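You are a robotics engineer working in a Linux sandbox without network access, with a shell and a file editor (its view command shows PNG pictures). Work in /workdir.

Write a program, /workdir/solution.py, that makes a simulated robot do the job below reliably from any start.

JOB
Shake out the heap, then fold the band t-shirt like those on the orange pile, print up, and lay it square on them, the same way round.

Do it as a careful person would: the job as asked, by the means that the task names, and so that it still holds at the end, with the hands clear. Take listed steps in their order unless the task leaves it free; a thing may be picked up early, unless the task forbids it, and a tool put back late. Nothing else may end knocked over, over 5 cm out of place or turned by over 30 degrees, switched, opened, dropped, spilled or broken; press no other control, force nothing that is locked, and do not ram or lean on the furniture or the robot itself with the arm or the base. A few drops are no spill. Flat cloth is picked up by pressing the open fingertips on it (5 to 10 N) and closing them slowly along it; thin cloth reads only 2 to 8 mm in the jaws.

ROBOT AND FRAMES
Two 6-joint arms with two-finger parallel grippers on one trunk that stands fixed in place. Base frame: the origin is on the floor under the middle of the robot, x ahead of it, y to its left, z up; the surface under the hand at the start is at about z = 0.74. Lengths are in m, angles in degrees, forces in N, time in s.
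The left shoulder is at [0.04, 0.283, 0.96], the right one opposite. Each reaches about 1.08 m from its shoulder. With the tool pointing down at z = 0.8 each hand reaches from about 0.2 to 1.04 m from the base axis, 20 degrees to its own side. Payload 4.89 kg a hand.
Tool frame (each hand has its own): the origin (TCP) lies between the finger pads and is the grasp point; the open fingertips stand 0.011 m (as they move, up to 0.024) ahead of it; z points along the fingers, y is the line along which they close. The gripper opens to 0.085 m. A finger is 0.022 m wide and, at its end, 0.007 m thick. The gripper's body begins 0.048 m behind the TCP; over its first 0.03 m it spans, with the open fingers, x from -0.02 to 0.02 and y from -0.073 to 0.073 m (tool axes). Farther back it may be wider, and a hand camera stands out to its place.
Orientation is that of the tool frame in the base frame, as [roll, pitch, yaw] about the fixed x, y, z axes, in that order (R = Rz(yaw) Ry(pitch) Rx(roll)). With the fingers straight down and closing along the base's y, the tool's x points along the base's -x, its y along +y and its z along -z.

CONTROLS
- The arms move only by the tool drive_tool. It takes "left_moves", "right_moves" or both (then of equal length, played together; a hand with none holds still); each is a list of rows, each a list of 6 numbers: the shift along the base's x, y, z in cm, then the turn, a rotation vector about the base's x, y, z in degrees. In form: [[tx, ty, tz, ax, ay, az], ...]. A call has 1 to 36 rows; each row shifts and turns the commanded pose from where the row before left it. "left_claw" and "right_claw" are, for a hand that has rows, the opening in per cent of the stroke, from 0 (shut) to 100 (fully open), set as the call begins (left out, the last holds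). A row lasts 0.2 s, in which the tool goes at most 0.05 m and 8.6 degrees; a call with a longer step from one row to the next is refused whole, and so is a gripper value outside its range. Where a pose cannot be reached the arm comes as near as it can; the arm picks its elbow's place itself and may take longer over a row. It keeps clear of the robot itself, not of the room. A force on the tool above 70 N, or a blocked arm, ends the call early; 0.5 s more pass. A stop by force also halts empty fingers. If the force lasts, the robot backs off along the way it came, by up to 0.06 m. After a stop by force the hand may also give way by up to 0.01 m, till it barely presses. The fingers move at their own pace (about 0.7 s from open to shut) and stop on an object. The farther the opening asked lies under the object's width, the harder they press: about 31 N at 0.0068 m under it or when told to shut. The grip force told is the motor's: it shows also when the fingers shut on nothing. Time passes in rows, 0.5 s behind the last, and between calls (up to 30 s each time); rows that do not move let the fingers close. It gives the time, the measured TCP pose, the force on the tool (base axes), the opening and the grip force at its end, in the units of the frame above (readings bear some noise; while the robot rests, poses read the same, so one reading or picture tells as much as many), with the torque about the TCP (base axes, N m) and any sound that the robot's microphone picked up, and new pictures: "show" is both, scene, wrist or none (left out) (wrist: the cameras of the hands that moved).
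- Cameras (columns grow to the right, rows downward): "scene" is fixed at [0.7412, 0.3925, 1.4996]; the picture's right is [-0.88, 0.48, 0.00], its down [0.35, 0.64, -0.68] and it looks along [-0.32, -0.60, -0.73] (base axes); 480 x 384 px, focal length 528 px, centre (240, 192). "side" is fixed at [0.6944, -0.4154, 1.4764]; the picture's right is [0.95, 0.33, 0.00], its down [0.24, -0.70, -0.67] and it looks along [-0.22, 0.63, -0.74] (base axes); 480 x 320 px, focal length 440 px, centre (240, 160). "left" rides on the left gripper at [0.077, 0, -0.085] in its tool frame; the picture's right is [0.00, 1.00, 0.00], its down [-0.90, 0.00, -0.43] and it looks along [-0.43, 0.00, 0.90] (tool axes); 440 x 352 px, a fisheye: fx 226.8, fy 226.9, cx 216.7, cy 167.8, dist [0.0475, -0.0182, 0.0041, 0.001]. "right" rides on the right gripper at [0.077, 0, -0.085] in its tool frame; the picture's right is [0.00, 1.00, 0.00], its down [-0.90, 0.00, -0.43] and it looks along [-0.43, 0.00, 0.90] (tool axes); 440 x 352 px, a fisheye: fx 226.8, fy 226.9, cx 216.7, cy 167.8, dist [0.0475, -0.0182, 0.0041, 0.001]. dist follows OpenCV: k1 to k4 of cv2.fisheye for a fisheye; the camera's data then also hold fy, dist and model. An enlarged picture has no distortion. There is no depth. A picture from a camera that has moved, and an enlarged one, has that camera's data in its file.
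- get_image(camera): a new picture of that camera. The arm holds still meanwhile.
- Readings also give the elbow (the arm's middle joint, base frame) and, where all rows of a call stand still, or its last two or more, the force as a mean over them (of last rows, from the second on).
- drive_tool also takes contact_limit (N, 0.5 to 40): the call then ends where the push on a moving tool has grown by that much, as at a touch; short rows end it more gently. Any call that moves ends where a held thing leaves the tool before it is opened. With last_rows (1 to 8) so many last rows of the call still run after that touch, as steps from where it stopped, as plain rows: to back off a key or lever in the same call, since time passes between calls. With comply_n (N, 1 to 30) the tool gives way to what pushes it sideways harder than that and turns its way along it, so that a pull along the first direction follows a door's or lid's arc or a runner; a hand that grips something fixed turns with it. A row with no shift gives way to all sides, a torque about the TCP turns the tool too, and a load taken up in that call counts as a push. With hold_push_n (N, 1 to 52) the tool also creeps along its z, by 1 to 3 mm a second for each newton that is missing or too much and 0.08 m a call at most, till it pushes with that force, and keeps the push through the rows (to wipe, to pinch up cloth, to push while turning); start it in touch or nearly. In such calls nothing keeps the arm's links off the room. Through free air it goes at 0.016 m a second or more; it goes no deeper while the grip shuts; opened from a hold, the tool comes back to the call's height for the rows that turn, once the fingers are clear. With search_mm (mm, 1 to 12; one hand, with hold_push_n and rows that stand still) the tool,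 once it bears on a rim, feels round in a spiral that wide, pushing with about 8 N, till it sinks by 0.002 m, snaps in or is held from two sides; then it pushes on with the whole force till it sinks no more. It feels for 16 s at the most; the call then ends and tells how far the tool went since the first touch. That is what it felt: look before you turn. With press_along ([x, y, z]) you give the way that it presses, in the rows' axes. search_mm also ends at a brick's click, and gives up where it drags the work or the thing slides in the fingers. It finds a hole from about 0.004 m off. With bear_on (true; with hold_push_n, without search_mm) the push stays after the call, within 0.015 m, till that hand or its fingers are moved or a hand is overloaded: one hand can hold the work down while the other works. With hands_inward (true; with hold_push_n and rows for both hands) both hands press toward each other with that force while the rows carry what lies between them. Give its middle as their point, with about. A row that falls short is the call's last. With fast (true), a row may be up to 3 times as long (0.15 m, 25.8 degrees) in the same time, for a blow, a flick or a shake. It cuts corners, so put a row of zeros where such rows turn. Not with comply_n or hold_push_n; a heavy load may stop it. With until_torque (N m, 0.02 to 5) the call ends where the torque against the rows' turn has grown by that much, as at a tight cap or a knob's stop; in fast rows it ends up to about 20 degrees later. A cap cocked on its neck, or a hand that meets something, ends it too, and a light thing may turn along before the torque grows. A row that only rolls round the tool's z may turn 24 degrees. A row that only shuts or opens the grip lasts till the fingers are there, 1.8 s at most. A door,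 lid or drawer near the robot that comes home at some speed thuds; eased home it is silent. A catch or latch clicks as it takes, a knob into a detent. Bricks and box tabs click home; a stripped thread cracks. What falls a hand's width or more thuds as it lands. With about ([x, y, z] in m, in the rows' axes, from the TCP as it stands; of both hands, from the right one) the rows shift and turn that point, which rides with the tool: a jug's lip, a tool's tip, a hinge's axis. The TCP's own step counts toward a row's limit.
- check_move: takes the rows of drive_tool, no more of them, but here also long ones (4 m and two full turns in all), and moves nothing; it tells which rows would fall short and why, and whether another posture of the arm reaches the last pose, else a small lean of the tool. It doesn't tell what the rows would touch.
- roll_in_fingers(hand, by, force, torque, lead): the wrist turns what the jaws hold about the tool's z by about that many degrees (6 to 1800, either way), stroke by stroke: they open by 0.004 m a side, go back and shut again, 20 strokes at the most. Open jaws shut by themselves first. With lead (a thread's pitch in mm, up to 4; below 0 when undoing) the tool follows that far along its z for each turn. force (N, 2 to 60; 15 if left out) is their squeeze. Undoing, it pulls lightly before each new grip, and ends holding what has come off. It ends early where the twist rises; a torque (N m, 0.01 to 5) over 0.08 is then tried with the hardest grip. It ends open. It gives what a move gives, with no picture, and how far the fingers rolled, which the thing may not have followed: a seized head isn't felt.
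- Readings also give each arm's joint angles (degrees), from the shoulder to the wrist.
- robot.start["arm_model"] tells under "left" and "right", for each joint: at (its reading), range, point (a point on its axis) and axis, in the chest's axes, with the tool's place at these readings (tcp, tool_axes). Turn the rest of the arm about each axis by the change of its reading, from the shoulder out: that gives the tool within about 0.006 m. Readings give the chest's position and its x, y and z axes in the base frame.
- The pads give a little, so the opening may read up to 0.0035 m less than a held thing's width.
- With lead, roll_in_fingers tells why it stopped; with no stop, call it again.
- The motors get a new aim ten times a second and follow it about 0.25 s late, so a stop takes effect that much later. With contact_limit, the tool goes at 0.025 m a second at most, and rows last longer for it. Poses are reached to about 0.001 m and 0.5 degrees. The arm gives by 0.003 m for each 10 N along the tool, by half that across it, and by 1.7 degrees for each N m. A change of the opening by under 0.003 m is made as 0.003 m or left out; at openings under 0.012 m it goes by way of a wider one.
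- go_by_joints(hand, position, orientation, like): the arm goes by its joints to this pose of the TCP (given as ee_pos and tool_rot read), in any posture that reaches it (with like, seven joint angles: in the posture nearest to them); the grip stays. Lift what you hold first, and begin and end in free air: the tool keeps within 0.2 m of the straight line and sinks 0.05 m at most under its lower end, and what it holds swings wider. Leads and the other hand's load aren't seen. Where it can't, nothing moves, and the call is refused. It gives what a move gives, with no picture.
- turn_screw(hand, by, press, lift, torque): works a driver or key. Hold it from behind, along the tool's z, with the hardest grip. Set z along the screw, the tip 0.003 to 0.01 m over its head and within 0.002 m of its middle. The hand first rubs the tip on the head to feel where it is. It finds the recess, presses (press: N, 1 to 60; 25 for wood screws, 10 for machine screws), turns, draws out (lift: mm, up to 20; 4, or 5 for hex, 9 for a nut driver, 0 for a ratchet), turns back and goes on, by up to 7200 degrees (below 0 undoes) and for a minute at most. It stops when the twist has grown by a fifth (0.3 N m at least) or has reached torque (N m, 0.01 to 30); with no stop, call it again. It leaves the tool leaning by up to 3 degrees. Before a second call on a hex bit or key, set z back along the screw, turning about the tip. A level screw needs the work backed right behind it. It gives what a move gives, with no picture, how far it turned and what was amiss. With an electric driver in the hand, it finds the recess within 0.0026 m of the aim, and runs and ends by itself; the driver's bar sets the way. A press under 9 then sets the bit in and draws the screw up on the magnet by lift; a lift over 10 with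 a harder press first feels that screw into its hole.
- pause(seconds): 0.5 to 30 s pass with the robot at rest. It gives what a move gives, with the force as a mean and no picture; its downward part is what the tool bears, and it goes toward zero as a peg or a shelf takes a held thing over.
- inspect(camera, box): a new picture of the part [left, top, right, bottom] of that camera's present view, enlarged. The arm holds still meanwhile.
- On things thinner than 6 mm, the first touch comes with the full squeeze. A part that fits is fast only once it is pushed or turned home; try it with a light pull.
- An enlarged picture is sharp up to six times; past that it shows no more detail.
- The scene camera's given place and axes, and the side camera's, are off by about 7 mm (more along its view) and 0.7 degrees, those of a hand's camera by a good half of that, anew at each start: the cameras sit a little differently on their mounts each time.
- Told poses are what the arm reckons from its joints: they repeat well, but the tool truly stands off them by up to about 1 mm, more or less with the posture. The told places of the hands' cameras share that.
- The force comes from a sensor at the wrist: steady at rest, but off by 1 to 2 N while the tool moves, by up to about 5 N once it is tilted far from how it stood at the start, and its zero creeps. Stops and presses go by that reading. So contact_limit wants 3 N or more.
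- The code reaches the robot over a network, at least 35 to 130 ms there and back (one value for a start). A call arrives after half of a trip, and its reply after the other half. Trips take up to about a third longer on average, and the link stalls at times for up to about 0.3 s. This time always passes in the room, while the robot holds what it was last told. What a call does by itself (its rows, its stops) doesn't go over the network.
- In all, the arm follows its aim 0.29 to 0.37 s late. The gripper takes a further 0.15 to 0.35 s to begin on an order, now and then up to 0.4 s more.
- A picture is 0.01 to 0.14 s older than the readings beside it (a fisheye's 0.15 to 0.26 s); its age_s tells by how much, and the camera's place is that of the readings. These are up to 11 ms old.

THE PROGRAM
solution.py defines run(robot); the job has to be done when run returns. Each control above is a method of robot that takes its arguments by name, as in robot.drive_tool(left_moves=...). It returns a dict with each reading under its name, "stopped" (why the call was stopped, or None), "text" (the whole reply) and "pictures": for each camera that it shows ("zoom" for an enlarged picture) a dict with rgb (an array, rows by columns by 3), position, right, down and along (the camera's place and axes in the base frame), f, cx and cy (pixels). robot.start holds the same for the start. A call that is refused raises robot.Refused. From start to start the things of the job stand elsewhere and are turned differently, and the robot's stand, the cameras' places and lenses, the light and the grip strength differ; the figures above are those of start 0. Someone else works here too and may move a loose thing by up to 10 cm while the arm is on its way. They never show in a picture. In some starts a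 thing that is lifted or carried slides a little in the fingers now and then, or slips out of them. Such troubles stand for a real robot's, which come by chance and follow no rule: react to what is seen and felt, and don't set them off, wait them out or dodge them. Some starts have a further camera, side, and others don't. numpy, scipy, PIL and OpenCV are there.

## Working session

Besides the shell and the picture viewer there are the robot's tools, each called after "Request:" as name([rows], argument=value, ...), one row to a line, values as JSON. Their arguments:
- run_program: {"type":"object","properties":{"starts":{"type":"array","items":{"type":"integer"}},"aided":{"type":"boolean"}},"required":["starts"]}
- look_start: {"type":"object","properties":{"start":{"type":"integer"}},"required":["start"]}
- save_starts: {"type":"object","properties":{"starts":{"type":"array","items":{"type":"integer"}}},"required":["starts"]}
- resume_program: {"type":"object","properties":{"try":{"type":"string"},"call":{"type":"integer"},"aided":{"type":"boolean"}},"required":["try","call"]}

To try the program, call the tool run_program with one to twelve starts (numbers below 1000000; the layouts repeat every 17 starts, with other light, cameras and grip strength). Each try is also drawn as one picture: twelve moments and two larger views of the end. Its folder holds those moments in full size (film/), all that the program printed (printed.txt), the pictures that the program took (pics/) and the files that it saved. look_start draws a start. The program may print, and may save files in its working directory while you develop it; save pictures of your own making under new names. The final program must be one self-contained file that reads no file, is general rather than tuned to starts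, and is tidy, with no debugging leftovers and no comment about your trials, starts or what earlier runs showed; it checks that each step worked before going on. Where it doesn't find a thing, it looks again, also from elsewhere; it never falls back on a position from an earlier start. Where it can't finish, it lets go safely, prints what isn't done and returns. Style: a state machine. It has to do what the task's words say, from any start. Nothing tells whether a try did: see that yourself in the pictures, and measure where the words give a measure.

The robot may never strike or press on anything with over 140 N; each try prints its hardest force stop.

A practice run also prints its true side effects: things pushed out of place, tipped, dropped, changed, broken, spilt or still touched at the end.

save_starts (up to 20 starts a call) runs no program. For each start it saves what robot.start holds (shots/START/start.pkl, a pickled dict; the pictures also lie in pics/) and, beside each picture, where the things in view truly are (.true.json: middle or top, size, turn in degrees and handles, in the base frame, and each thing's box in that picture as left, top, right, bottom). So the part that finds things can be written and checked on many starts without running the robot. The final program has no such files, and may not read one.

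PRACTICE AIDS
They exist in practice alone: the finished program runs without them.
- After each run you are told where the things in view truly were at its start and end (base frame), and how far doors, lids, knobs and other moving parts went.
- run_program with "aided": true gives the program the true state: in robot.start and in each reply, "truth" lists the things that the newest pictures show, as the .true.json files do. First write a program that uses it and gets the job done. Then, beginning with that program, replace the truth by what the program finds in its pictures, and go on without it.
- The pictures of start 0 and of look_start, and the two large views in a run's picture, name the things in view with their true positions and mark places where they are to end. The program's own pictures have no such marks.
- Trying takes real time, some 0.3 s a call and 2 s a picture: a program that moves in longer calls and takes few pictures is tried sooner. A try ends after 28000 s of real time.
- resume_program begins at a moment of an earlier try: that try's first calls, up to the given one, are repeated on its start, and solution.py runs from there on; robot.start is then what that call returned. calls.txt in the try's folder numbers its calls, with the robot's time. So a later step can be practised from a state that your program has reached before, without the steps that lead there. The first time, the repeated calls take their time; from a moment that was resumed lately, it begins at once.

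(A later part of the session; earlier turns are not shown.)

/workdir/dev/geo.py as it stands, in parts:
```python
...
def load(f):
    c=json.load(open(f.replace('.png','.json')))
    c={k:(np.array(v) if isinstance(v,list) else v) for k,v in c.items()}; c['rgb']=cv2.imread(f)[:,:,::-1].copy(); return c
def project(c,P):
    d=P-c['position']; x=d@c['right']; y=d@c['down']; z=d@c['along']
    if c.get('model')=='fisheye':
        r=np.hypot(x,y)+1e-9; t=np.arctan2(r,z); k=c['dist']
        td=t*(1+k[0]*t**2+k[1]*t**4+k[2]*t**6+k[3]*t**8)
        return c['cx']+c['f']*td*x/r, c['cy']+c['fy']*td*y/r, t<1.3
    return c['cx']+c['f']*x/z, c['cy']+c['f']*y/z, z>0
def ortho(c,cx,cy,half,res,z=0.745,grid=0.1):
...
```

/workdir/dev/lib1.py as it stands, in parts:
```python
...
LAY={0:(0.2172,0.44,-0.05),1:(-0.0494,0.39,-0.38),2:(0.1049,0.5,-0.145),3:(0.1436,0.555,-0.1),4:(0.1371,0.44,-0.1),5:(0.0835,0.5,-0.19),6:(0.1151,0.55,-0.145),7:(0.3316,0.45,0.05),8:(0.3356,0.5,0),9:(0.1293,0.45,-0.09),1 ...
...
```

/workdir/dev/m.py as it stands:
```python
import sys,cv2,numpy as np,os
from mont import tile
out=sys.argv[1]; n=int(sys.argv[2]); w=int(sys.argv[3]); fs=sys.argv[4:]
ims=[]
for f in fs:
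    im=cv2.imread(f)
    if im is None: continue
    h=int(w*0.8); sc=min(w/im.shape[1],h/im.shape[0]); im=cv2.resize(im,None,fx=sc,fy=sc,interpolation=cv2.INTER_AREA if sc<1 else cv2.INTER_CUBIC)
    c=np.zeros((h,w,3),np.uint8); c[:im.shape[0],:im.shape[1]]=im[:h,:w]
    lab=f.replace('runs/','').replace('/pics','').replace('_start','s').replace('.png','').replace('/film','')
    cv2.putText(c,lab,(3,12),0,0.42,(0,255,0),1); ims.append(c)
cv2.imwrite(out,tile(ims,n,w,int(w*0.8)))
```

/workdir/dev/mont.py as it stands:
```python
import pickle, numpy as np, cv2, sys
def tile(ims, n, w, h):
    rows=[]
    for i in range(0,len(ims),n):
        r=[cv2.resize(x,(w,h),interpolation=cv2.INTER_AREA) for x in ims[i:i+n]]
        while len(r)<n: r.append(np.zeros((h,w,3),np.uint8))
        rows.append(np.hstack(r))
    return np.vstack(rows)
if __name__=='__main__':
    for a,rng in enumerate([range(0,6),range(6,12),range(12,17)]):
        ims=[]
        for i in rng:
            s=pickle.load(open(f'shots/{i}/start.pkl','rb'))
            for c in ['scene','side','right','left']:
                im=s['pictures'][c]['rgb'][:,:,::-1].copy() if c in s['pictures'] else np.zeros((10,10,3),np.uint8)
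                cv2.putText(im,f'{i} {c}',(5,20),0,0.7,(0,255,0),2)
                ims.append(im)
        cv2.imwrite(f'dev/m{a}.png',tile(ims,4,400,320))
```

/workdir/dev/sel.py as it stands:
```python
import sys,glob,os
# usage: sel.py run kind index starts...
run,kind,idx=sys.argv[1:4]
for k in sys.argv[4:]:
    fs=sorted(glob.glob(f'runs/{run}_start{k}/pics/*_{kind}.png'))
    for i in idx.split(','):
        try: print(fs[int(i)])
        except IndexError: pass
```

```bash
cd /workdir; ls runs/005_start0 ; ls runs/005_start0/pics | grep png | tr '\n' ' '; cut -c1-260 runs/005_start0/log.txt | grep -v '^      T'; python3 dev/m.py dev/v.png 4 340 $(python3 dev/sel.py 005 zoom 0 0 4 13 9 15 7 2 5 8 10 12 3)
```

```text
calls.txt
film
film.png
log.txt
pics
printed.txt
solution.py
000_left.png 000_right.png 000_scene.png 000_side.png 001_left.png 001_right.png 008_left.png 008_right.png 010_right.png 012_right.png 015_left.png 015_right.png 019_left.png 021_left.png 023_left.png 026_left.png 026_right.png 026_scene.png 027_left.png 027_right.png 027_scene.png 028_left.png 028_right.png 031_left.png 031_right.png 031_scene.png 032_zoom.png 033_left.png 033_right.png 035_left.png 035_right.png 037_left.png 037_right.png 040_left.png 040_right.png 040_scene.png 041_zoom.png 043_left.png 043_right.png 046_left.png 046_right.png 047_left.png 047_right.png 051_left.png 051_right.png 051_scene.png 052_zoom.png 053_left.png 053_right.png 055_left.png 057_left.png 057_scene.png 058_left.png 058_scene.png 059_left.png 059_scene.png 061_left.png 061_scene.png 062_zoom.png 0 ('across', 'two', 'H', 'across')
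[1] survey n4 clk 1.7 (+1.7) real 5 | l [0.5544, 0.4498, 1.3047] e0 F[-0.7, 0.3, -0.8] op 0.0853 ff 0.1 | r [0.6027, -0.1004, 1.3051] e1 F[-0.2, -0.1, 0.0] op 0.0853 ff 0.0 
pile [0.47639484 0.59228381] -17.818893432617195 0.34915646774090253 0.27245017939501437
  pinch {'left': [0.599, 0.034, 0.74, -37.476, 0.0]}
[2] over n6 clk 3.6 (+1.9) real 2 | l [0.5988, 0.0339, 0.8336] e0 F[-0.2, -0.4, 0.2] op 0.0473 ff 0.1 | r [0.5001, -0.5498, 1.1731] e0 F[0.1, -0.8, -0.5] op 0.0853 ff 0.0 
[3] down n4 clk 5.1 (+1.5) real 25 | l [0.5995, 0.0336, 0.7651] e2 F[-1.4, 0.2, 5.8] op 0.0477 ff 0.8 
[4] close n1 clk 10.8 (+5.7) real 180 | l [0.6003, 0.0328, 0.7674] e5 F[-2.1, 0.9, 12.1] op 0.004 ff 6.8 
[5] lift n11 clk 13.8 (+3.0) real 97 | l [0.556, -0.0472, 1.5735] e0 F[0.7, 0.8, -1.4] op 0.004 ff 6.5 
[6] tail n10 clk 16.6 (+2.8) real 50 | l [0.7203, 0.5603, 1.1726] e1 F[-0.3, 0.1, -0.6] op 0.0036 ff 6.5 | r [0.5698, -0.0354, 1.1449] e1 F[-0.4, -0.2, -0.1] op 0.0853 ff 0.0 
  pinch {'right': [0.655, 0.06, 0.74, 82.63, 0.0]}
[7] over n4 clk 18.2 (+1.6) real 26 | r [0.6548, 0.06, 0.834] e1 F[-0.6, 0.3, -0.4] op 0.0473 ff 0.0 
[8] down n4 clk 19.7 (+1.5) real 27 | r [0.6558, 0.06, 0.7632] e1 F[-0.4, -0.6, 2.2] op 0.0473 ff 0.8 
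[9] close n1 clk 22.2 (+2.5) real 51 | r [0.6567, 0.0597, 0.7658] e3 F[-0.5, 0.2, 6.6] op 0.0063 ff 19.1 
[10] diag n9 clk 25.0 (+2.8) real 52 | l [0.5405, 0.4298, 1.3024] e1 F[-0.2, -0.6, -0.9] op 0.0036 ff 6.6 | r [0.5402, -0.2898, 1.3027] e1 F[-0.1, 0.8, -0.5] op 0.0061 ff 18.8 
[11] stretch n1 clk 27.3 (+2.3) real 29 | l [0.5408, 0.4691, 1.3026] e1 F[-0.8, -3.3, -1.2] op 0.0036 ff 6.6 | r [0.54, -0.3291, 1.3022] e1 F[-0.1, 3.5, -0.6] op 0.0061 ff 18.2 
span 0.8
[12] lay diag n12 clk 30.5 (+3.2) real 62 | l [0.8007, 0.3953, 0.8434] e1 F[-0.2, 0.1, -0.3] op 0.0036 ff 6.9 | r [0.8705, -0.2756, 0.8029] e1 F[-0.1, -0.5, -0.3] op 0.0061 ff 18.4 
[13] open n1 clk 31.8 (+1.3) real 72 | l [0.8005, 0.3952, 0.8429] e1 F[-0.5, 0.0, 0.1] op 0.0464 ff 0.1 
[14] look n7 clk 33.9 (+2.1) real 50 | l [0.5925, 0.1, 1.174] e1 F[-1.2, 0.0, 0.4] op 0.0853 ff 0.0 
shoulder edge 0.04069116182766848
  pinch {'left': [0.562, 0.158, 0.74, -57.029, 0.0]}
[15] over n4 clk 35.4 (+1.5) real 34 | l [0.5632, 0.1577, 0.8336] e1 F[-0.6, -0.2, 0.2] op 0.0473 ff 0.1 
[16] down n4 clk 37.0 (+1.6) real 35 | l [0.5627, 0.1574, 0.7635] e1 F[-0.4, 0.3, 3.2] op 0.0477 ff 0.8 
[17] close n1 clk 39.7 (+2.7) real 68 | l [0.5636, 0.1575, 0.766] e3 F[1.1, 1.3, 8.3] op 0.0036 ff 30.7 
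[18] side n10 clk 42.4 (+2.7) real 77 | l [0.4898, 0.2045, 1.3123] e1 F[-0.5, -0.2, -0.5] op 0.0036 ff 30.7 | r [0.4903, -0.3054, 1.392] e1 F[-0.7, -0.2, -1.2] op 0.0061 ff 18.2 
[19] stretch n2 clk 45.9 (+3.5) real 66 STOP stopped in row 2 (right hand): the force on the tool changed by as much as was asked; the commanded pose now lies on the row's line, as far along as t | l [0.4895, 0.2644, 1.3133] e6 F[-0.1, -3.7, 0.3] op 0.0036 ff 
span 0.628498253545297
[20] shake n11 clk 48.8 (+2.9) real 111 | l [0.2499, 0.2623, 1.3118] e2 F[-0.5, -2.5, -0.6] op 0.0036 ff 31.3 | r [0.2487, -0.3608, 1.3933] e1 F[0.1, 1.8, -1.2] op 0.0061 ff 18.6 
[21] lay n18 clk 53.1 (+4.3) real 110 | l [0.8209, 0.2616, 0.773] e1 F[-0.2, -2.5, 1.7] op 0.0036 ff 30.7 | r [0.7454, -0.3614, 0.7817] e2 F[0.1, 1.7, 0.1] op 0.0061 ff 18.6 
[22] open n1 clk 55.4 (+2.3) real 38 | l [0.8213, 0.2621, 0.7726] e2 F[-0.7, 0.3, 0.0] op 0.0468 ff 0.0 | r [0.7453, -0.3616, 0.7814] e1 F[0.1, -0.2, -0.5] op 0.0468 ff 0.1 
[23] look n8 clk 57.7 (+2.3) real 24 | l [0.5409, 0.3706, 1.2729] e1 F[-0.7, 0.4, -0.6] op 0.0853 ff 0.0 | r [0.5403, -0.0511, 1.3038] e1 F[-0.4, 0.1, -0.4] op 0.0853 ff 0.1 
[24] zoom right
flat [ 0.508 -0.364] [ 0.778 -0.352] [0.826 0.254] [0.34  0.155] 85.47117576306746
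r {'left': np.float64(0.18866547929524824), 'right': np.float64(-0.017790538485733032)}
  pinch {'left': [0.355, 0.119, 0.74, -94.529, 0.0], 'right': [0.525, -0.347, 0.74, 85.471, 0.0]}
[25] over n6 clk 59.7 (+2.0) real 4 | l [0.3568, 0.1193, 0.8336] e2 F[-0.4, -0.8, 0.0] op 0.0473 ff 0.0 | r [0.5258, -0.3484, 0.8352] e2 F[0.2, -0.3, -0.1] op 0.0473 ff 0.1 
[26] down n4 clk 61.2 (+1.5) real 13 | l [0.3552, 0.119, 0.7637] e1 F[-0.5, -0.2, 2.6] op 0.0477 ff 0.6 | r [0.5253, -0.3473, 0.7636] e0 F[-1.0, -0.6, 3.3] op 0.0477 ff 0.8 
[27] close n1 clk 63.0 (+1.8) real 44 | l [0.3555, 0.118, 0.7661] e3 F[1.6, 0.3, 8.4] op 0.0023 ff 30.5 | r [0.5267, -0.3473, 0.7665] e4 F[0.4, -1.4, 9.6] op 0.0023 ff 31.0 
[28] fold2 n14 clk 66.5 (+3.5) real 75 | l [0.6747, 0.093, 0.7801] e1 F[-1.0, -0.5, 0.4] op 0.0023 ff 30.8 | r [0.4343, -0.3406, 0.7793] e1 F[-0.1, -0.1, -0.4] op 0.0023 ff 30.9 
[29] open n1 clk 68.2 (+1.7) real 32 | l [0.6745, 0.0931, 0.7798] e1 F[-0.7, -0.4, 0.2] op 0.0464 ff 0.0 | r [0.4339, -0.3403, 0.7793] e1 F[-0.2, -0.4, -0.2] op 0.0473 ff 0.2 
[30] look n7 clk 71.3 (+3.1) real 33 | l [0.5598, 0.3691, 1.2729] e1 F[-0.4, 0.1, 0.0] op 0.0853 ff 0.0 | r [0.5601, -0.0514, 1.303] e1 F[-0.3, -0.1, -0.3] op 0.0853 ff 0.1 
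[31] zoom right
strip [ 0.6152113  -0.04378204] 84.5596694946289 0.6743770693080301 0.32993564615112936
far right shift 0 worst 0.9629166798891966
[32] near n4 clk 72.9 (+1.6) real 2 | l [0.5364, 0.3871, 0.9763] e1 F[0.9, -0.3, 1.2] op 0.0853 ff 0.2 | r [0.7411, 0.1192, 0.9757] e2 F[-0.6, 0.2, -1.6] op 0.0853 ff 0.1 
  pinch {'right': [0.752, 0.249, 0.741, -5.44, 25.0], 'left': [0.547, 0.257, 0.741, -5.44, 25.0]}
[33] over n2 clk 75.7 (+2.8) real 4 | l [0.537, 0.2577, 0.8359] e1 F[1.3, -0.6, 1.4] op 0.0473 ff 0.0 | r [0.7423, 0.2502, 0.8361] e1 F[-0.4, -1.0, -1.5] op 0.0473 ff 0.2 
[34] down n4 clk 77.2 (+1.5) real 14 | l [0.5362, 0.2578, 0.7681] e2 F[1.0, -0.2, 3.5] op 0.0473 ff 0.1 | r [0.7424, 0.25, 0.7673] e1 F[-0.6, -0.7, -0.3] op 0.0473 ff 0.1 
[35] close n1 clk 80.7 (+3.5) real 107 | l [0.5364, 0.2568, 0.7699] e3 F[0.7, -1.0, 9.0] op 0.0048 ff 30.6 | r [0.7423, 0.2495, 0.7693] e3 F[-1.6, -1.4, 3.4] op 0.0036 ff 30.8 
[36] fold3 n19 clk 85.4 (+4.7) real 112 | l [0.4802, -0.3296, 0.7914] e2 F[1.3, -0.8, 2.1] op 0.0044 ff 30.7 | r [0.694, -0.3614, 0.789] e1 F[-0.7, 0.2, 1.6] op 0.0036 ff 30.6 
[37] open n1 clk 87.6 (+2.2) real 44 | l [0.4805, -0.3291, 0.7911] e1 F[0.6, -0.3, 1.1] op 0.0473 ff 0.0 | r [0.6939, -0.3613, 0.7881] e0 F[-0.3, -0.8, 0.0] op 0.0468 ff 0.0 
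[38] away n3 clk 89.0 (+1.4) real 24 | l [0.4786, -0.3496, 0.9214] e2 F[0.6, 0.5, 1.0] op 0.0473 ff 0.1 | r [0.6927, -0.3815, 0.9181] e1 F[-0.2, -0.6, -0.2] op 0.0468 ff 0.1 
[39] look n7 clk 91.2 (+2.2) real 17 | l [0.5389, 0.2493, 1.2237] e1 F[-0.2, -0.6, 0.0] op 0.0853 ff 0.1 | r [0.56, -0.1998, 1.2234] e0 F[-0.2, -0.3, -0.2] op 0.0848 ff 0.2 
[40] zoom right
pack [ 0.59930109 -0.2454063 ] -99.27259826660158 0.3670786097410502 0.3213372942763519
  pinch {'left': [0.626, -0.082, 0.743, -9.273, 0.0]}
[41] over n5 clk 93.1 (+1.9) real 4 | l [0.6249, -0.0828, 0.8361] e1 F[-0.2, -0.3, -0.3] op 0.0552 ff 0.1 | r [0.45, -0.62, 1.1231] e0 F[0.3, -0.1, -0.1] op 0.0848 ff 0.1 
[42] down n4 clk 94.7 (+1.6) real 10 | l [0.6262, -0.082, 0.7671] e1 F[-0.1, -0.1, 0.5] op 0.0552 ff 0.1 
[43] close n1 clk 97.2 (+2.5) real 55 | l [0.6269, -0.0821, 0.7688] e3 F[0.3, -1.4, 4.5] op 0.0063 ff 20.0 
[44] raise n11 clk 100.1 (+2.9) real 73 | l [0.5945, -0.2442, 1.1907] e1 F[-0.3, 0.4, -0.5] op 0.0061 ff 19.6 
[45] carry n15 clk 103.9 (+3.8) real 71 | l [0.7656, 0.4999, 1.1824] e1 F[-0.1, 0.2, -1.1] op 0.0061 ff 19.2 
[46] lay n14 clk 107.4 (+3.5) real 71 | l [0.3277, 0.6393, 0.8155] e2 F[1.1, -0.9, 0.3] op 0.0061 ff 19.3 
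[47] open n1 clk 109.1 (+1.7) real 22 | l [0.3275, 0.6395, 0.8146] e1 F[0.0, -0.3, -0.6] op 0.0556 ff 0.1 
[48] look n7 clk 111.2 (+2.1) real 17 | l [0.498, 0.5923, 1.2238] e0 F[-0.3, 0.7, 0.4] op 0.0853 ff 0.1 
[49] zoom left
```

View /workdir/dev/v.png

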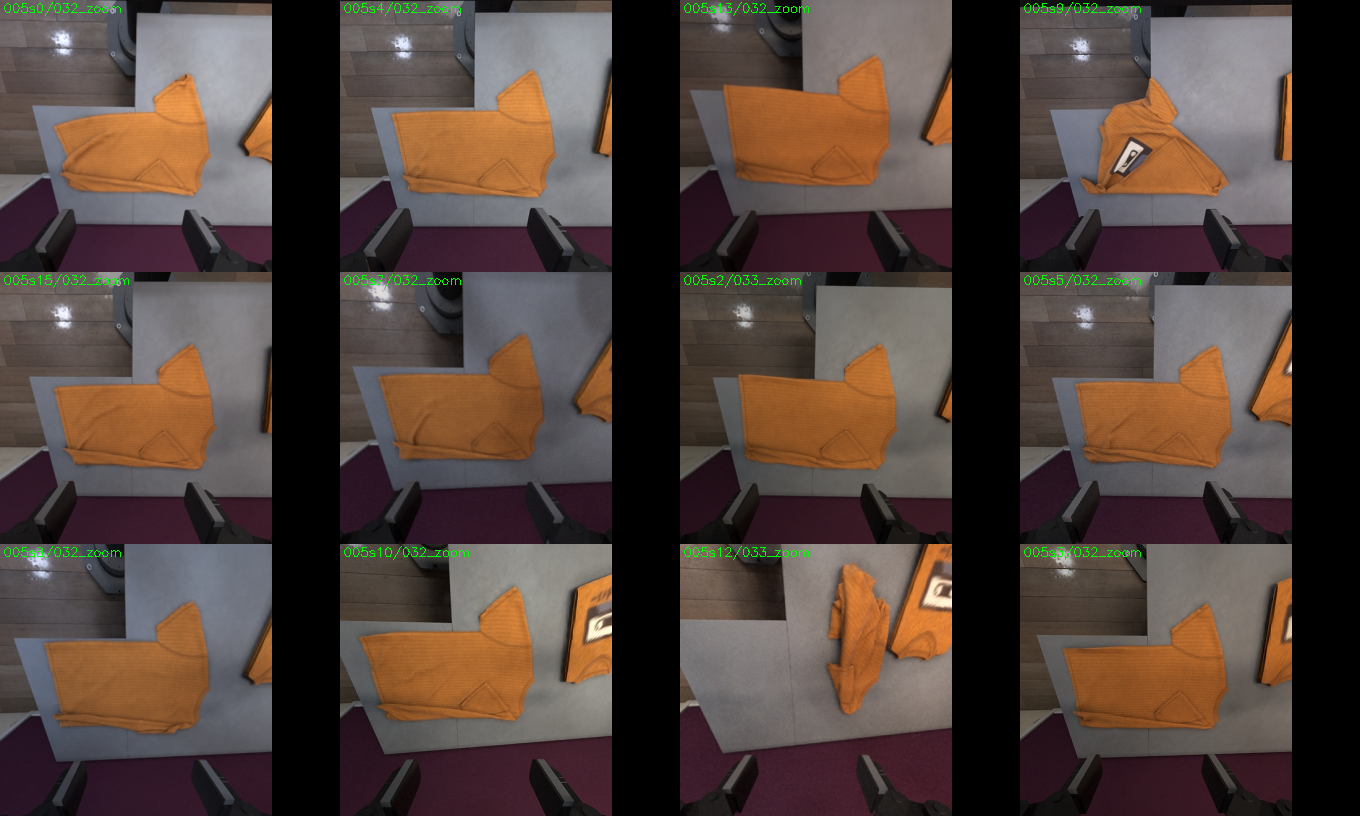

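```bash
cd /workdir; python3 dev/m.py dev/v.png 5 300 $(python3 dev/sel.py 005 zoom 1 0 4 13 15 7 2 5 8 10 3) $(python3 dev/sel.py 005 zoom 2 0 4 13 15 7 2 5 8 10 3);  python3 dev/m.py dev/m0.png 5 330 $(python3 dev/sel.py 005 zoom 3 0 4 13 15 7 2 5 8 10 3)
```

```text
(no output)
```

View /workdir/dev/v.png

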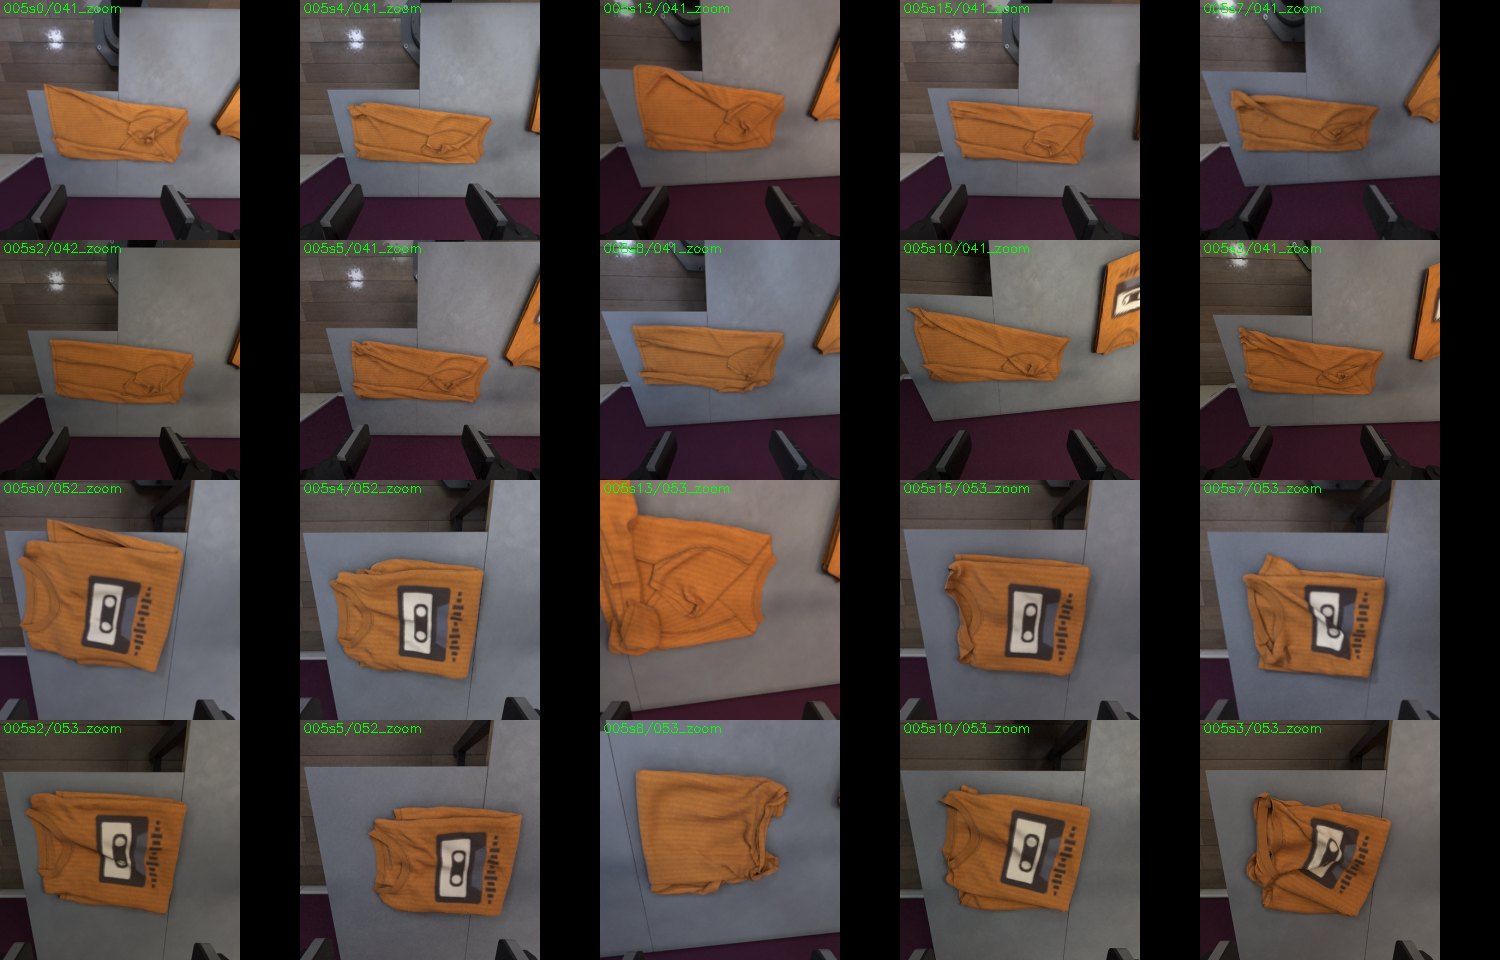

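View /workdir/dev/m0.png

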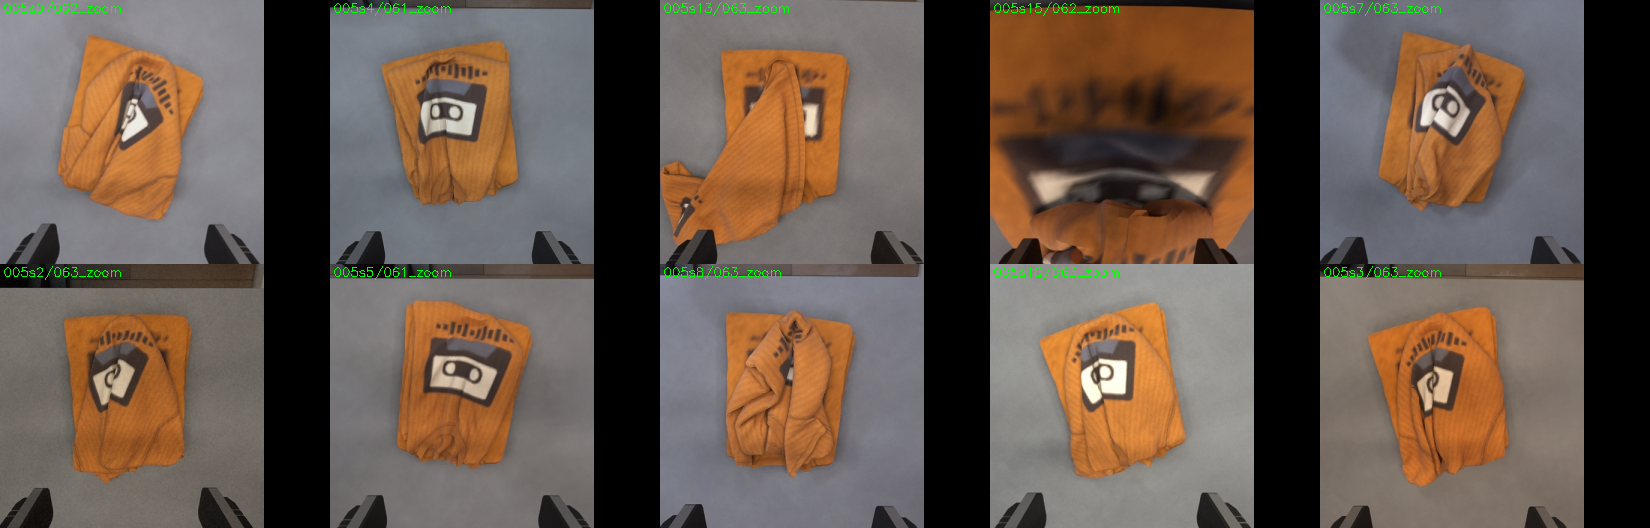

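```bash
cd /workdir; cat > dev/o2.py <<'E'
import sys,cv2,numpy as np,json,glob
from geo import *
from mont import tile
from lib1 import LAY
# o2.py out ncols run zoomidx u v half res starts...   (table frame centre)
out=sys.argv[1]; n=int(sys.argv[2]); run=sys.argv[3]; idx=[int(i) for i in sys.argv[4].split(',')]; u,v,half,res=map(float,sys.argv[5:9]); ims=[]
for i in idx:
  for k in map(int,sys.argv[9:]):
    fs=sorted(glob.glob(f'runs/{run}_start{k}/pics/*_zoom.png'))
    try: f=fs[i]
    except IndexError: continue
    c=load(f); _,X,Y=LAY[k%17]; c['position']=c['position']-[X,Y,0]
    im=ortho(c,u,v,half,res)
    cv2.putText(im,f.replace('runs/','').replace('/pics','').replace('_start','s').replace('.png',''),(30,24),0,0.45,(0,255,255),1); ims.append(im)
cv2.imwrite(out,tile(ims,n,ims[0].shape[1],ims[0].shape[0]))
E
python3 dev/o2.py dev/v.png 3 005 0,1 0.15 0.0 0.39 0.0016 2 4 15
```

```text
(no output)
```

View /workdir/dev/v.png

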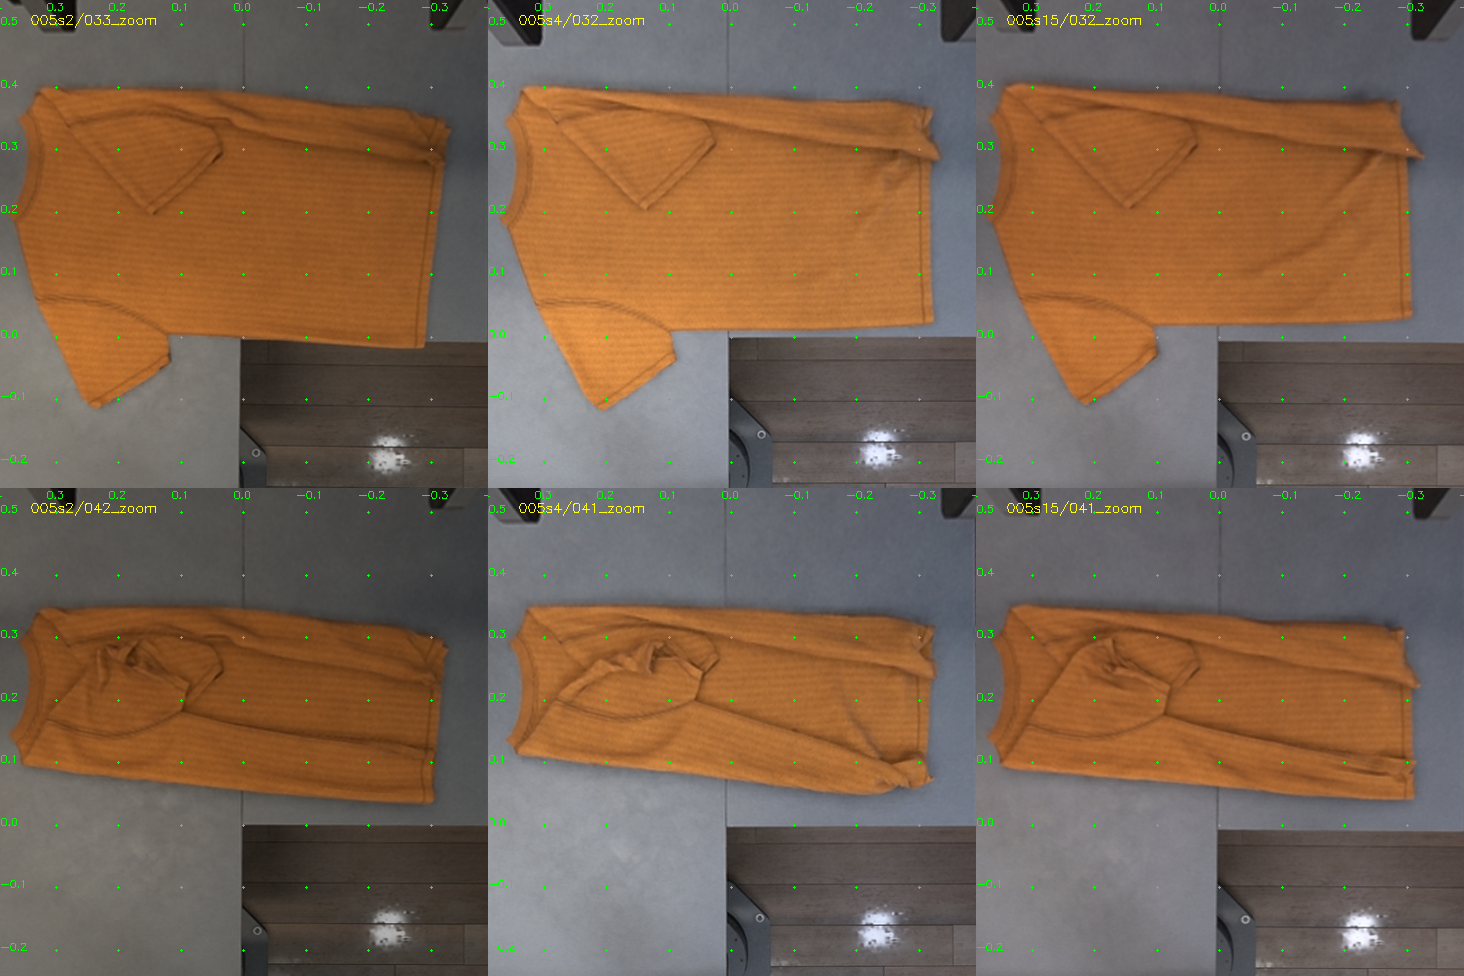

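```bash
cd /workdir; for k in 5 4 15; do ls runs/005_start$k/pics | grep png | tail -12 | tr '\n' ' '; echo; tail -22 runs/005_start$k/log.txt | cut -c1-330; done; python3 dev/m.py dev/v.png 4 400 $(python3 dev/sel.py 005 zoom -2 5) $(python3 dev/sel.py 005 left -3,-2 5) $(python3 dev/sel.py 005 zoom -1 5) $(python3 dev/sel.py 005 zoom -2 4) $(python3 dev/sel.py 005 left -3,-2 4) $(python3 dev/sel.py 005 zoom -1 4) $(python3 dev/sel.py 005 zoom -2 15) $(python3 dev/sel.py 005 left -3,-2,-1 15)
```

```text
051_scene.png 052_zoom.png 053_left.png 053_right.png 055_left.png 057_left.png 057_scene.png 058_left.png 058_scene.png 060_left.png 060_scene.png 061_zoom.png 
[36] fold3 n20 clk 92.0 (+5.0) real 110 | l [0.6126, -0.3936, 0.794] e1 F[0.8, 1.3, 1.4] op 0.0032 ff 25.1 | r [0.7972, -0.3918, 0.7889] e1 F[-0.7, -0.5, 2.0] op 0.004 ff 25.2 
      T {'centre': [0.726, -0.257, 0.756], 'corners': [[0.596, -0.105, 0.749], [0.586, -0.396, 0.741], [0.858, -0.401, 0.742], [0.846, -0.122, 0.764]], 'top_z': 0.798, 'own_corners': [[0.758, -0.42, 0.752], [0.661, -0.373, 0.747], [0.608, -0.282, 0.755], [0.726, -0.204, 0.745]], 'lies_open': 0.24, 'neck': [0.71, -0.383, 0.768]}
[37] open n1 clk 94.3 (+2.3) real 49 | l [0.6128, -0.3933, 0.7934] e0 F[0.4, 1.3, 0.5] op 0.0467 ff 0.0 | r [0.7972, -0.3917, 0.7889] e1 F[-0.3, -0.1, 0.7] op 0.0467 ff 0.0 
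[38] away n3 clk 95.7 (+1.4) real 27 | l [0.6106, -0.411, 0.9252] e1 F[1.3, 0.9, -0.3] op 0.0467 ff 0.0 | r [0.7961, -0.412, 0.9184] e1 F[0.1, -0.1, 0.5] op 0.0467 ff 0.1 
[39] look n6 clk 97.7 (+2.0) real 7 | l [0.5991, 0.1099, 1.223] e1 F[0.0, 0.7, 0.5] op 0.0847 ff 0.1 | r [0.62, -0.34, 1.2232] e0 F[-0.5, -0.2, 0.5] op 0.0851 ff 0.0 
      T {'centre': [0.726, -0.258, 0.755], 'corners': [[0.596, -0.105, 0.749], [0.607, -0.44, 0.748], [0.825, -0.436, 0.749], [0.846, -0.122, 0.764]], 'top_z': 0.797, 'own_corners': [[0.758, -0.421, 0.752], [0.661, -0.374, 0.753], [0.608, -0.282, 0.755], [0.726, -0.204, 0.745]], 'lies_open': 0.27, 'neck': [0.714, -0.447, 0.742]}
[40] zoom right
pack [ 0.71237122 -0.27849585] -91.84761047363283 0.35207493103711657 0.27353513809592966
  pinch {'left': [0.717, -0.121, 0.743, -1.848, 0.0]}
[41] over n5 clk 99.8 (+2.1) real 4 | l [0.7174, -0.1201, 0.8363] e0 F[0.4, 0.8, 0.2] op 0.056 ff 0.1 | r [0.4502, -0.6199, 1.1235] e0 F[0.3, 0.2, 0.3] op 0.0851 ff 0.0 
      T {'centre': [0.726, -0.258, 0.755], 'corners': [[0.596, -0.105, 0.749], [0.607, -0.44, 0.748], [0.825, -0.436, 0.749], [0.846, -0.122, 0.764]], 'top_z': 0.797, 'own_corners': [[0.758, -0.421, 0.752], [0.661, -0.374, 0.753], [0.608, -0.282, 0.755], [0.726, -0.204, 0.745]], 'lies_open': 0.27, 'neck': [0.714, -0.447, 0.742]}
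[42] down n4 clk 101.3 (+1.5) real 18 | l [0.7175, -0.1202, 0.7664] e0 F[-0.3, 0.2, 0.7] op 0.056 ff 0.1 
[43] close n1 clk 104.0 (+2.7) real 55 | l [0.7179, -0.1211, 0.7693] e3 F[0.0, -0.6, 5.2] op 0.0072 ff 17.6 
      T {'centre': [0.725, -0.244, 0.755], 'corners': [[0.601, -0.091, 0.748], [0.606, -0.421, 0.75], [0.824, -0.422, 0.748], [0.84, -0.105, 0.775]], 'top_z': 0.795, 'own_corners': [[0.757, -0.409, 0.753], [0.662, -0.361, 0.75], [0.609, -0.269, 0.756], [0.725, -0.188, 0.745]], 'lies_open': 0.25, 'neck': [0.711, -0.434, 0.742]}
[44] raise n13 clk 107.7 (+3.7) real 92 | l [0.8416, 0.31, 0.9719] e0 F[0.4, 0.3, -1.1] op 0.0068 ff 16.2 
      T {'centre': [0.86, 0.275, 0.827], 'corners': [[0.752, 0.249, 0.932], [0.861, 0.09, 0.751], [1.011, 0.222, 0.746], [0.844, 0.416, 0.894]], 'top_z': 0.972, 'own_corners': [[0.951, 0.182, 0.751], [0.848, 0.188, 0.751], [0.781, 0.248, 0.787], [0.865, 0.292, 0.89]], 'lies_open': 0.15, 'neck': [0.925, 0.136, 0.742]}
[45] lay n12 clk 110.9 (+3.2) real 69 | l [0.3285, 0.3903, 0.8145] e1 F[1.9, 0.0, 1.1] op 0.0068 ff 15.8 
      T {'centre': [0.46, 0.369, 0.796], 'corners': [[0.299, 0.277, 0.806], [0.613, 0.233, 0.796], [0.641, 0.432, 0.793], [0.377, 0.494, 0.788]], 'top_z': 0.828, 'own_corners': [[0.621, 0.347, 0.797], [0.569, 0.305, 0.788], [0.471, 0.263, 0.79], [0.403, 0.384, 0.795]], 'lies_open': 0.22, 'neck': [0.63, 0.311, 0.791]}
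[46] open n1 clk 112.7 (+1.8) real 28 | l [0.328, 0.3902, 0.8142] e1 F[0.0, 0.2, 0.4] op 0.0547 ff 0.1 
[47] look n7 clk 115.0 (+2.3) real 21 | l [0.5063, 0.366, 1.2232] e1 F[-0.2, 0.1, 0.4] op 0.0847 ff 0.0 
      T {'centre': [0.461, 0.369, 0.796], 'corners': [[0.3, 0.276, 0.807], [0.613, 0.233, 0.794], [0.64, 0.432, 0.792], [0.376, 0.494, 0.788]], 'top_z': 0.831, 'own_corners': [[0.621, 0.347, 0.796], [0.569, 0.305, 0.788], [0.471, 0.263, 0.789], [0.405, 0.382, 0.797]], 'lies_open': 0.23, 'neck': [0.629, 0.311, 0.79]}
[48] zoom left
051_scene.png 052_zoom.png 053_left.png 053_right.png 056_left.png 057_left.png 057_scene.png 058_left.png 058_scene.png 060_left.png 060_scene.png 061_zoom.png 
[36] fold3 n19 clk 86.2 (+4.7) real 137 | l [0.5343, -0.3842, 0.7903] e1 F[-0.1, 0.0, 0.2] op 0.003 ff 23.6 | r [0.7225, -0.3901, 0.7873] e1 F[-1.0, -1.5, 2.1] op 0.0041 ff 23.9 
      T {'centre': [0.652, -0.247, 0.755], 'corners': [[0.53, -0.396, 0.761], [0.767, -0.397, 0.748], [0.787, -0.12, 0.77], [0.526, -0.096, 0.757]], 'top_z': 0.795, 'own_corners': [[0.682, -0.412, 0.745], [0.522, -0.386, 0.75], [0.537, -0.22, 0.752], [0.648, -0.193, 0.761]], 'lies_open': 0.24, 'neck': [0.632, -0.374, 0.774]}
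[37] open n1 clk 87.7 (+1.5) real 37 | l [0.5341, -0.3842, 0.7906] e0 F[-0.5, -0.2, -0.2] op 0.0466 ff 0.1 | r [0.7229, -0.3903, 0.787] e1 F[-0.8, -0.5, 1.1] op 0.0466 ff 0.0 
[38] away n3 clk 89.1 (+1.4) real 25 | l [0.5323, -0.4032, 0.9219] e0 F[-0.7, 0.2, -0.2] op 0.0466 ff 0.1 | r [0.7212, -0.4104, 0.917] e1 F[-0.4, -0.7, 0.5] op 0.0466 ff 0.1 
[39] look n7 clk 92.1 (+3.0) real 13 | l [0.541, 0.199, 1.223] e1 F[-0.6, 0.0, 0.0] op 0.0851 ff 0.2 | r [0.5599, -0.2503, 1.2221] e1 F[-0.6, -1.0, 0.4] op 0.0847 ff 0.0 
      T {'centre': [0.653, -0.247, 0.755], 'corners': [[0.552, -0.449, 0.742], [0.767, -0.399, 0.749], [0.787, -0.117, 0.78], [0.526, -0.095, 0.755]], 'top_z': 0.793, 'own_corners': [[0.68, -0.409, 0.744], [0.525, -0.379, 0.751], [0.537, -0.219, 0.752], [0.649, -0.192, 0.761]], 'lies_open': 0.26, 'neck': [0.627, -0.437, 0.742]}
[40] zoom right
pack [ 0.64102051 -0.27523236] -94.39871215820314 0.35111659369604464 0.2883021245273598
  pinch {'left': [0.653, -0.118, 0.743, -4.399, 0.0]}
[41] over n5 clk 94.7 (+2.6) real 4 | l [0.654, -0.1191, 0.8357] e1 F[-0.8, 0.1, -0.3] op 0.0551 ff 0.0 | r [0.4511, -0.6194, 1.1232] e1 F[-0.4, -1.1, 0.8] op 0.0851 ff 0.0 
      T {'centre': [0.653, -0.247, 0.755], 'corners': [[0.552, -0.449, 0.742], [0.767, -0.399, 0.749], [0.787, -0.117, 0.78], [0.526, -0.095, 0.755]], 'top_z': 0.793, 'own_corners': [[0.68, -0.409, 0.744], [0.525, -0.379, 0.751], [0.537, -0.219, 0.752], [0.649, -0.192, 0.761]], 'lies_open': 0.26, 'neck': [0.627, -0.437, 0.742]}
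[42] down n4 clk 97.1 (+2.4) real 25 | l [0.653, -0.1174, 0.7665] e1 F[-0.3, 0.0, 0.5] op 0.0551 ff 0.3 
[43] close n1 clk 99.6 (+2.5) real 62 | l [0.6525, -0.1176, 0.7682] e2 F[0.7, -1.0, 3.2] op 0.0044 ff 23.7 
      T {'centre': [0.653, -0.241, 0.755], 'corners': [[0.536, -0.416, 0.761], [0.765, -0.397, 0.751], [0.782, -0.11, 0.777], [0.533, -0.087, 0.755]], 'top_z': 0.791, 'own_corners': [[0.679, -0.407, 0.747], [0.528, -0.377, 0.753], [0.538, -0.215, 0.752], [0.65, -0.186, 0.757]], 'lies_open': 0.25, 'neck': [0.624, -0.431, 0.742]}
[44] raise n18 clk 103.9 (+4.3) real 101 | l [0.8038, 0.6015, 0.9717] e3 F[0.1, -0.1, -1.2] op 0.0041 ff 23.8 
      T {'centre': [0.824, 0.575, 0.819], 'corners': [[0.708, 0.554, 0.784], [0.836, 0.394, 0.748], [0.981, 0.52, 0.749], [0.786, 0.714, 0.884]], 'top_z': 0.97, 'own_corners': [[0.935, 0.487, 0.747], [0.782, 0.447, 0.751], [0.737, 0.557, 0.806], [0.83, 0.58, 0.874]], 'lies_open': 0.15, 'neck': [0.898, 0.439, 0.742]}
[45] lay n12 clk 107.0 (+3.1) real 81 | l [0.2991, 0.5092, 0.8179] e7 F[1.6, 0.6, 0.4] op 0.0041 ff 23.6 left hand out of reach, approached as far as the arm can: row 12 (row 12: the arm would meet the robot's body; short by 0.006 m and 0.0 degrees) 
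      T {'centre': [0.443, 0.528, 0.796], 'corners': [[0.307, 0.643, 0.802], [0.32, 0.394, 0.789], [0.615, 0.449, 0.813], [0.598, 0.633, 0.795]], 'top_z': 0.838, 'own_corners': [[0.603, 0.543, 0.798], [0.607, 0.452, 0.795], [0.449, 0.422, 0.792], [0.383, 0.514, 0.803]], 'lies_open': 0.22, 'neck': [0.614, 0.522, 0.802]}
[46] open n1 clk 108.5 (+1.5) real 24 | l [0.2989, 0.509, 0.8176] e0 F[0.1, 0.0, 0.1] op 0.0551 ff 0.0 
[47] look n8 clk 110.8 (+2.3) real 8 | l [0.4684, 0.5352, 1.2248] e2 F[-0.3, -0.2, -0.1] op 0.0851 ff 0.0 
      T {'centre': [0.443, 0.529, 0.796], 'corners': [[0.307, 0.644, 0.802], [0.32, 0.394, 0.788], [0.616, 0.448, 0.811], [0.598, 0.634, 0.795]], 'top_z': 0.838, 'own_corners': [[0.603, 0.544, 0.798], [0.607, 0.452, 0.794], [0.449, 0.422, 0.792], [0.385, 0.515, 0.805]], 'lies_open': 0.23, 'neck': [0.614, 0.523, 0.802]}
[48] zoom left
052_scene.png 053_zoom.png 054_left.png 054_right.png 056_left.png 058_left.png 058_scene.png 059_left.png 059_scene.png 061_left.png 061_scene.png 062_zoom.png 
[36] fold3 n19 clk 91.8 (+4.8) real 115 | l [0.5218, -0.364, 0.7912] e1 F[0.7, 0.4, 0.9] op 0.0048 ff 21.4 | r [0.7312, -0.3774, 0.7894] e1 F[-0.6, 0.1, 1.3] op 0.0032 ff 6.3 
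      T {'centre': [0.651, -0.232, 0.757], 'corners': [[0.501, -0.377, 0.742], [0.763, -0.379, 0.765], [0.783, -0.097, 0.762], [0.522, -0.083, 0.748]], 'top_z': 0.794, 'own_corners': [[0.678, -0.396, 0.746], [0.557, -0.379, 0.75], [0.598, -0.286, 0.75], [0.65, -0.212, 0.745]], 'lies_open': 0.25, 'neck': [0.634, -0.357, 0.775]}
[37] open n1 clk 94.0 (+2.2) real 46 | l [0.5219, -0.3639, 0.7908] e1 F[0.2, 0.5, 0.0] op 0.0464 ff 0.0 | r [0.731, -0.3775, 0.7889] e1 F[-0.1, 0.0, 0.4] op 0.0473 ff 0.1 
[38] away n3 clk 95.4 (+1.4) real 23 | l [0.5209, -0.3839, 0.9202] e1 F[0.2, 0.5, -0.2] op 0.0464 ff 0.1 | r [0.7293, -0.3977, 0.9183] e1 F[-0.3, 0.2, -0.1] op 0.0473 ff 0.1 
[39] look n7 clk 98.5 (+3.1) real 8 | l [0.5503, 0.2095, 1.223] e1 F[-0.5, -0.3, 0.0] op 0.0852 ff 0.1 | r [0.5706, -0.241, 1.2236] e1 F[0.2, -0.3, -0.2] op 0.0852 ff 0.1 
      T {'centre': [0.652, -0.232, 0.757], 'corners': [[0.501, -0.377, 0.742], [0.757, -0.387, 0.762], [0.783, -0.096, 0.76], [0.522, -0.083, 0.748]], 'top_z': 0.793, 'own_corners': [[0.679, -0.393, 0.744], [0.559, -0.379, 0.75], [0.598, -0.285, 0.75], [0.65, -0.212, 0.745]], 'lies_open': 0.25, 'neck': [0.632, -0.368, 0.774]}
[40] zoom right
pack [ 0.64570264 -0.24251506] -94.23638916015626 0.33585760761713446 0.2858834427920661
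  pinch {'left': [0.657, -0.095, 0.743, -94.236, 0.0]}
[41] over n5 clk 100.5 (+2.0) real 5 | l [0.6562, -0.0956, 0.8358] e1 F[-0.5, 0.1, 0.3] op 0.0553 ff 0.0 | r [0.4495, -0.6207, 1.1231] e1 F[-0.2, 0.2, 0.4] op 0.0852 ff 0.0 
      T {'centre': [0.652, -0.232, 0.757], 'corners': [[0.501, -0.377, 0.742], [0.757, -0.387, 0.762], [0.783, -0.096, 0.76], [0.522, -0.083, 0.748]], 'top_z': 0.793, 'own_corners': [[0.679, -0.393, 0.744], [0.559, -0.379, 0.75], [0.598, -0.285, 0.75], [0.65, -0.212, 0.745]], 'lies_open': 0.25, 'neck': [0.632, -0.368, 0.774]}
[42] down n4 clk 102.1 (+1.6) real 18 | l [0.6571, -0.0947, 0.7666] e1 F[-0.7, -0.6, 1.8] op 0.0556 ff 0.6 
[43] close n1 clk 104.8 (+2.7) real 83 | l [0.6572, -0.0952, 0.7688] e3 F[-0.1, -0.8, 5.8] op 0.0036 ff 20.8 
      T {'centre': [0.652, -0.23, 0.756], 'corners': [[0.514, -0.394, 0.768], [0.762, -0.404, 0.745], [0.763, -0.086, 0.765], [0.536, -0.078, 0.756]], 'top_z': 0.794, 'own_corners': [[0.679, -0.392, 0.742], [0.558, -0.378, 0.749], [0.598, -0.285, 0.751], [0.65, -0.213, 0.745]], 'lies_open': 0.26, 'neck': [0.633, -0.411, 0.742]}
[44] raise n19 clk 109.4 (+4.6) real 107 | l [0.8225, 0.6873, 0.9724] e0 F[0.3, -0.8, -1.0] op 0.0036 ff 20.6 
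      T {'centre': [0.851, 0.643, 0.81], 'corners': [[0.746, 0.664, 0.796], [0.819, 0.473, 0.762], [1.013, 0.601, 0.747], [0.805, 0.77, 0.859]], 'top_z': 0.964, 'own_corners': [[0.954, 0.552, 0.743], [0.853, 0.507, 0.749], [0.864, 0.603, 0.758], [0.876, 0.628, 0.846]], 'lies_open': 0.16, 'neck': [0.936, 0.507, 0.742]}
[45] lay n15 clk 112.8 (+3.4) real 72 | l [0.3902, 0.5426, 0.8619] e88 F[1.5, 1.2, 0.3] op 0.0036 ff 20.8 left hand out of reach, approached as far as the arm can: row 13 (row 13: the arm would meet the robot's body; short by 0.017 m and 2.0 degrees) 
      T {'centre': [0.554, 0.58, 0.806], 'corners': [[0.383, 0.537, 0.828], [0.703, 0.476, 0.76], [0.709, 0.656, 0.786], [0.416, 0.64, 0.79]], 'top_z': 0.863, 'own_corners': [[0.695, 0.565, 0.788], [0.693, 0.555, 0.745], [0.613, 0.55, 0.808], [0.537, 0.546, 0.84]], 'lies_open': 0.17, 'neck': [0.714, 0.532, 0.792]}
[46] open n1 clk 114.3 (+1.5) real 22 | l [0.39, 0.5425, 0.8616] e0 F[0.5, 1.0, 0.4] op 0.0553 ff 0.0 
[47] look n5 clk 116.0 (+1.7) real 4 | l [0.3902, 0.5423, 0.8632] e378 F[0.4, 0.8, 0.4] op 0.0852 ff 0.1 left hand out of reach, approached as far as the arm can: row 1 (row 1: the arm would meet the robot's body; short by 0.033 m and 6.0 degrees) 
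      T {'centre': [0.555, 0.58, 0.805], 'corners': [[0.388, 0.536, 0.835], [0.703, 0.476, 0.759], [0.709, 0.657, 0.783], [0.416, 0.641, 0.791]], 'top_z': 0.858, 'own_corners': [[0.696, 0.566, 0.788], [0.693, 0.555, 0.745], [0.614, 0.55, 0.807], [0.539, 0.547, 0.84]], 'lies_open': 0.17, 'neck': [0.714, 0.532, 0.79]}
[48] zoom left
```

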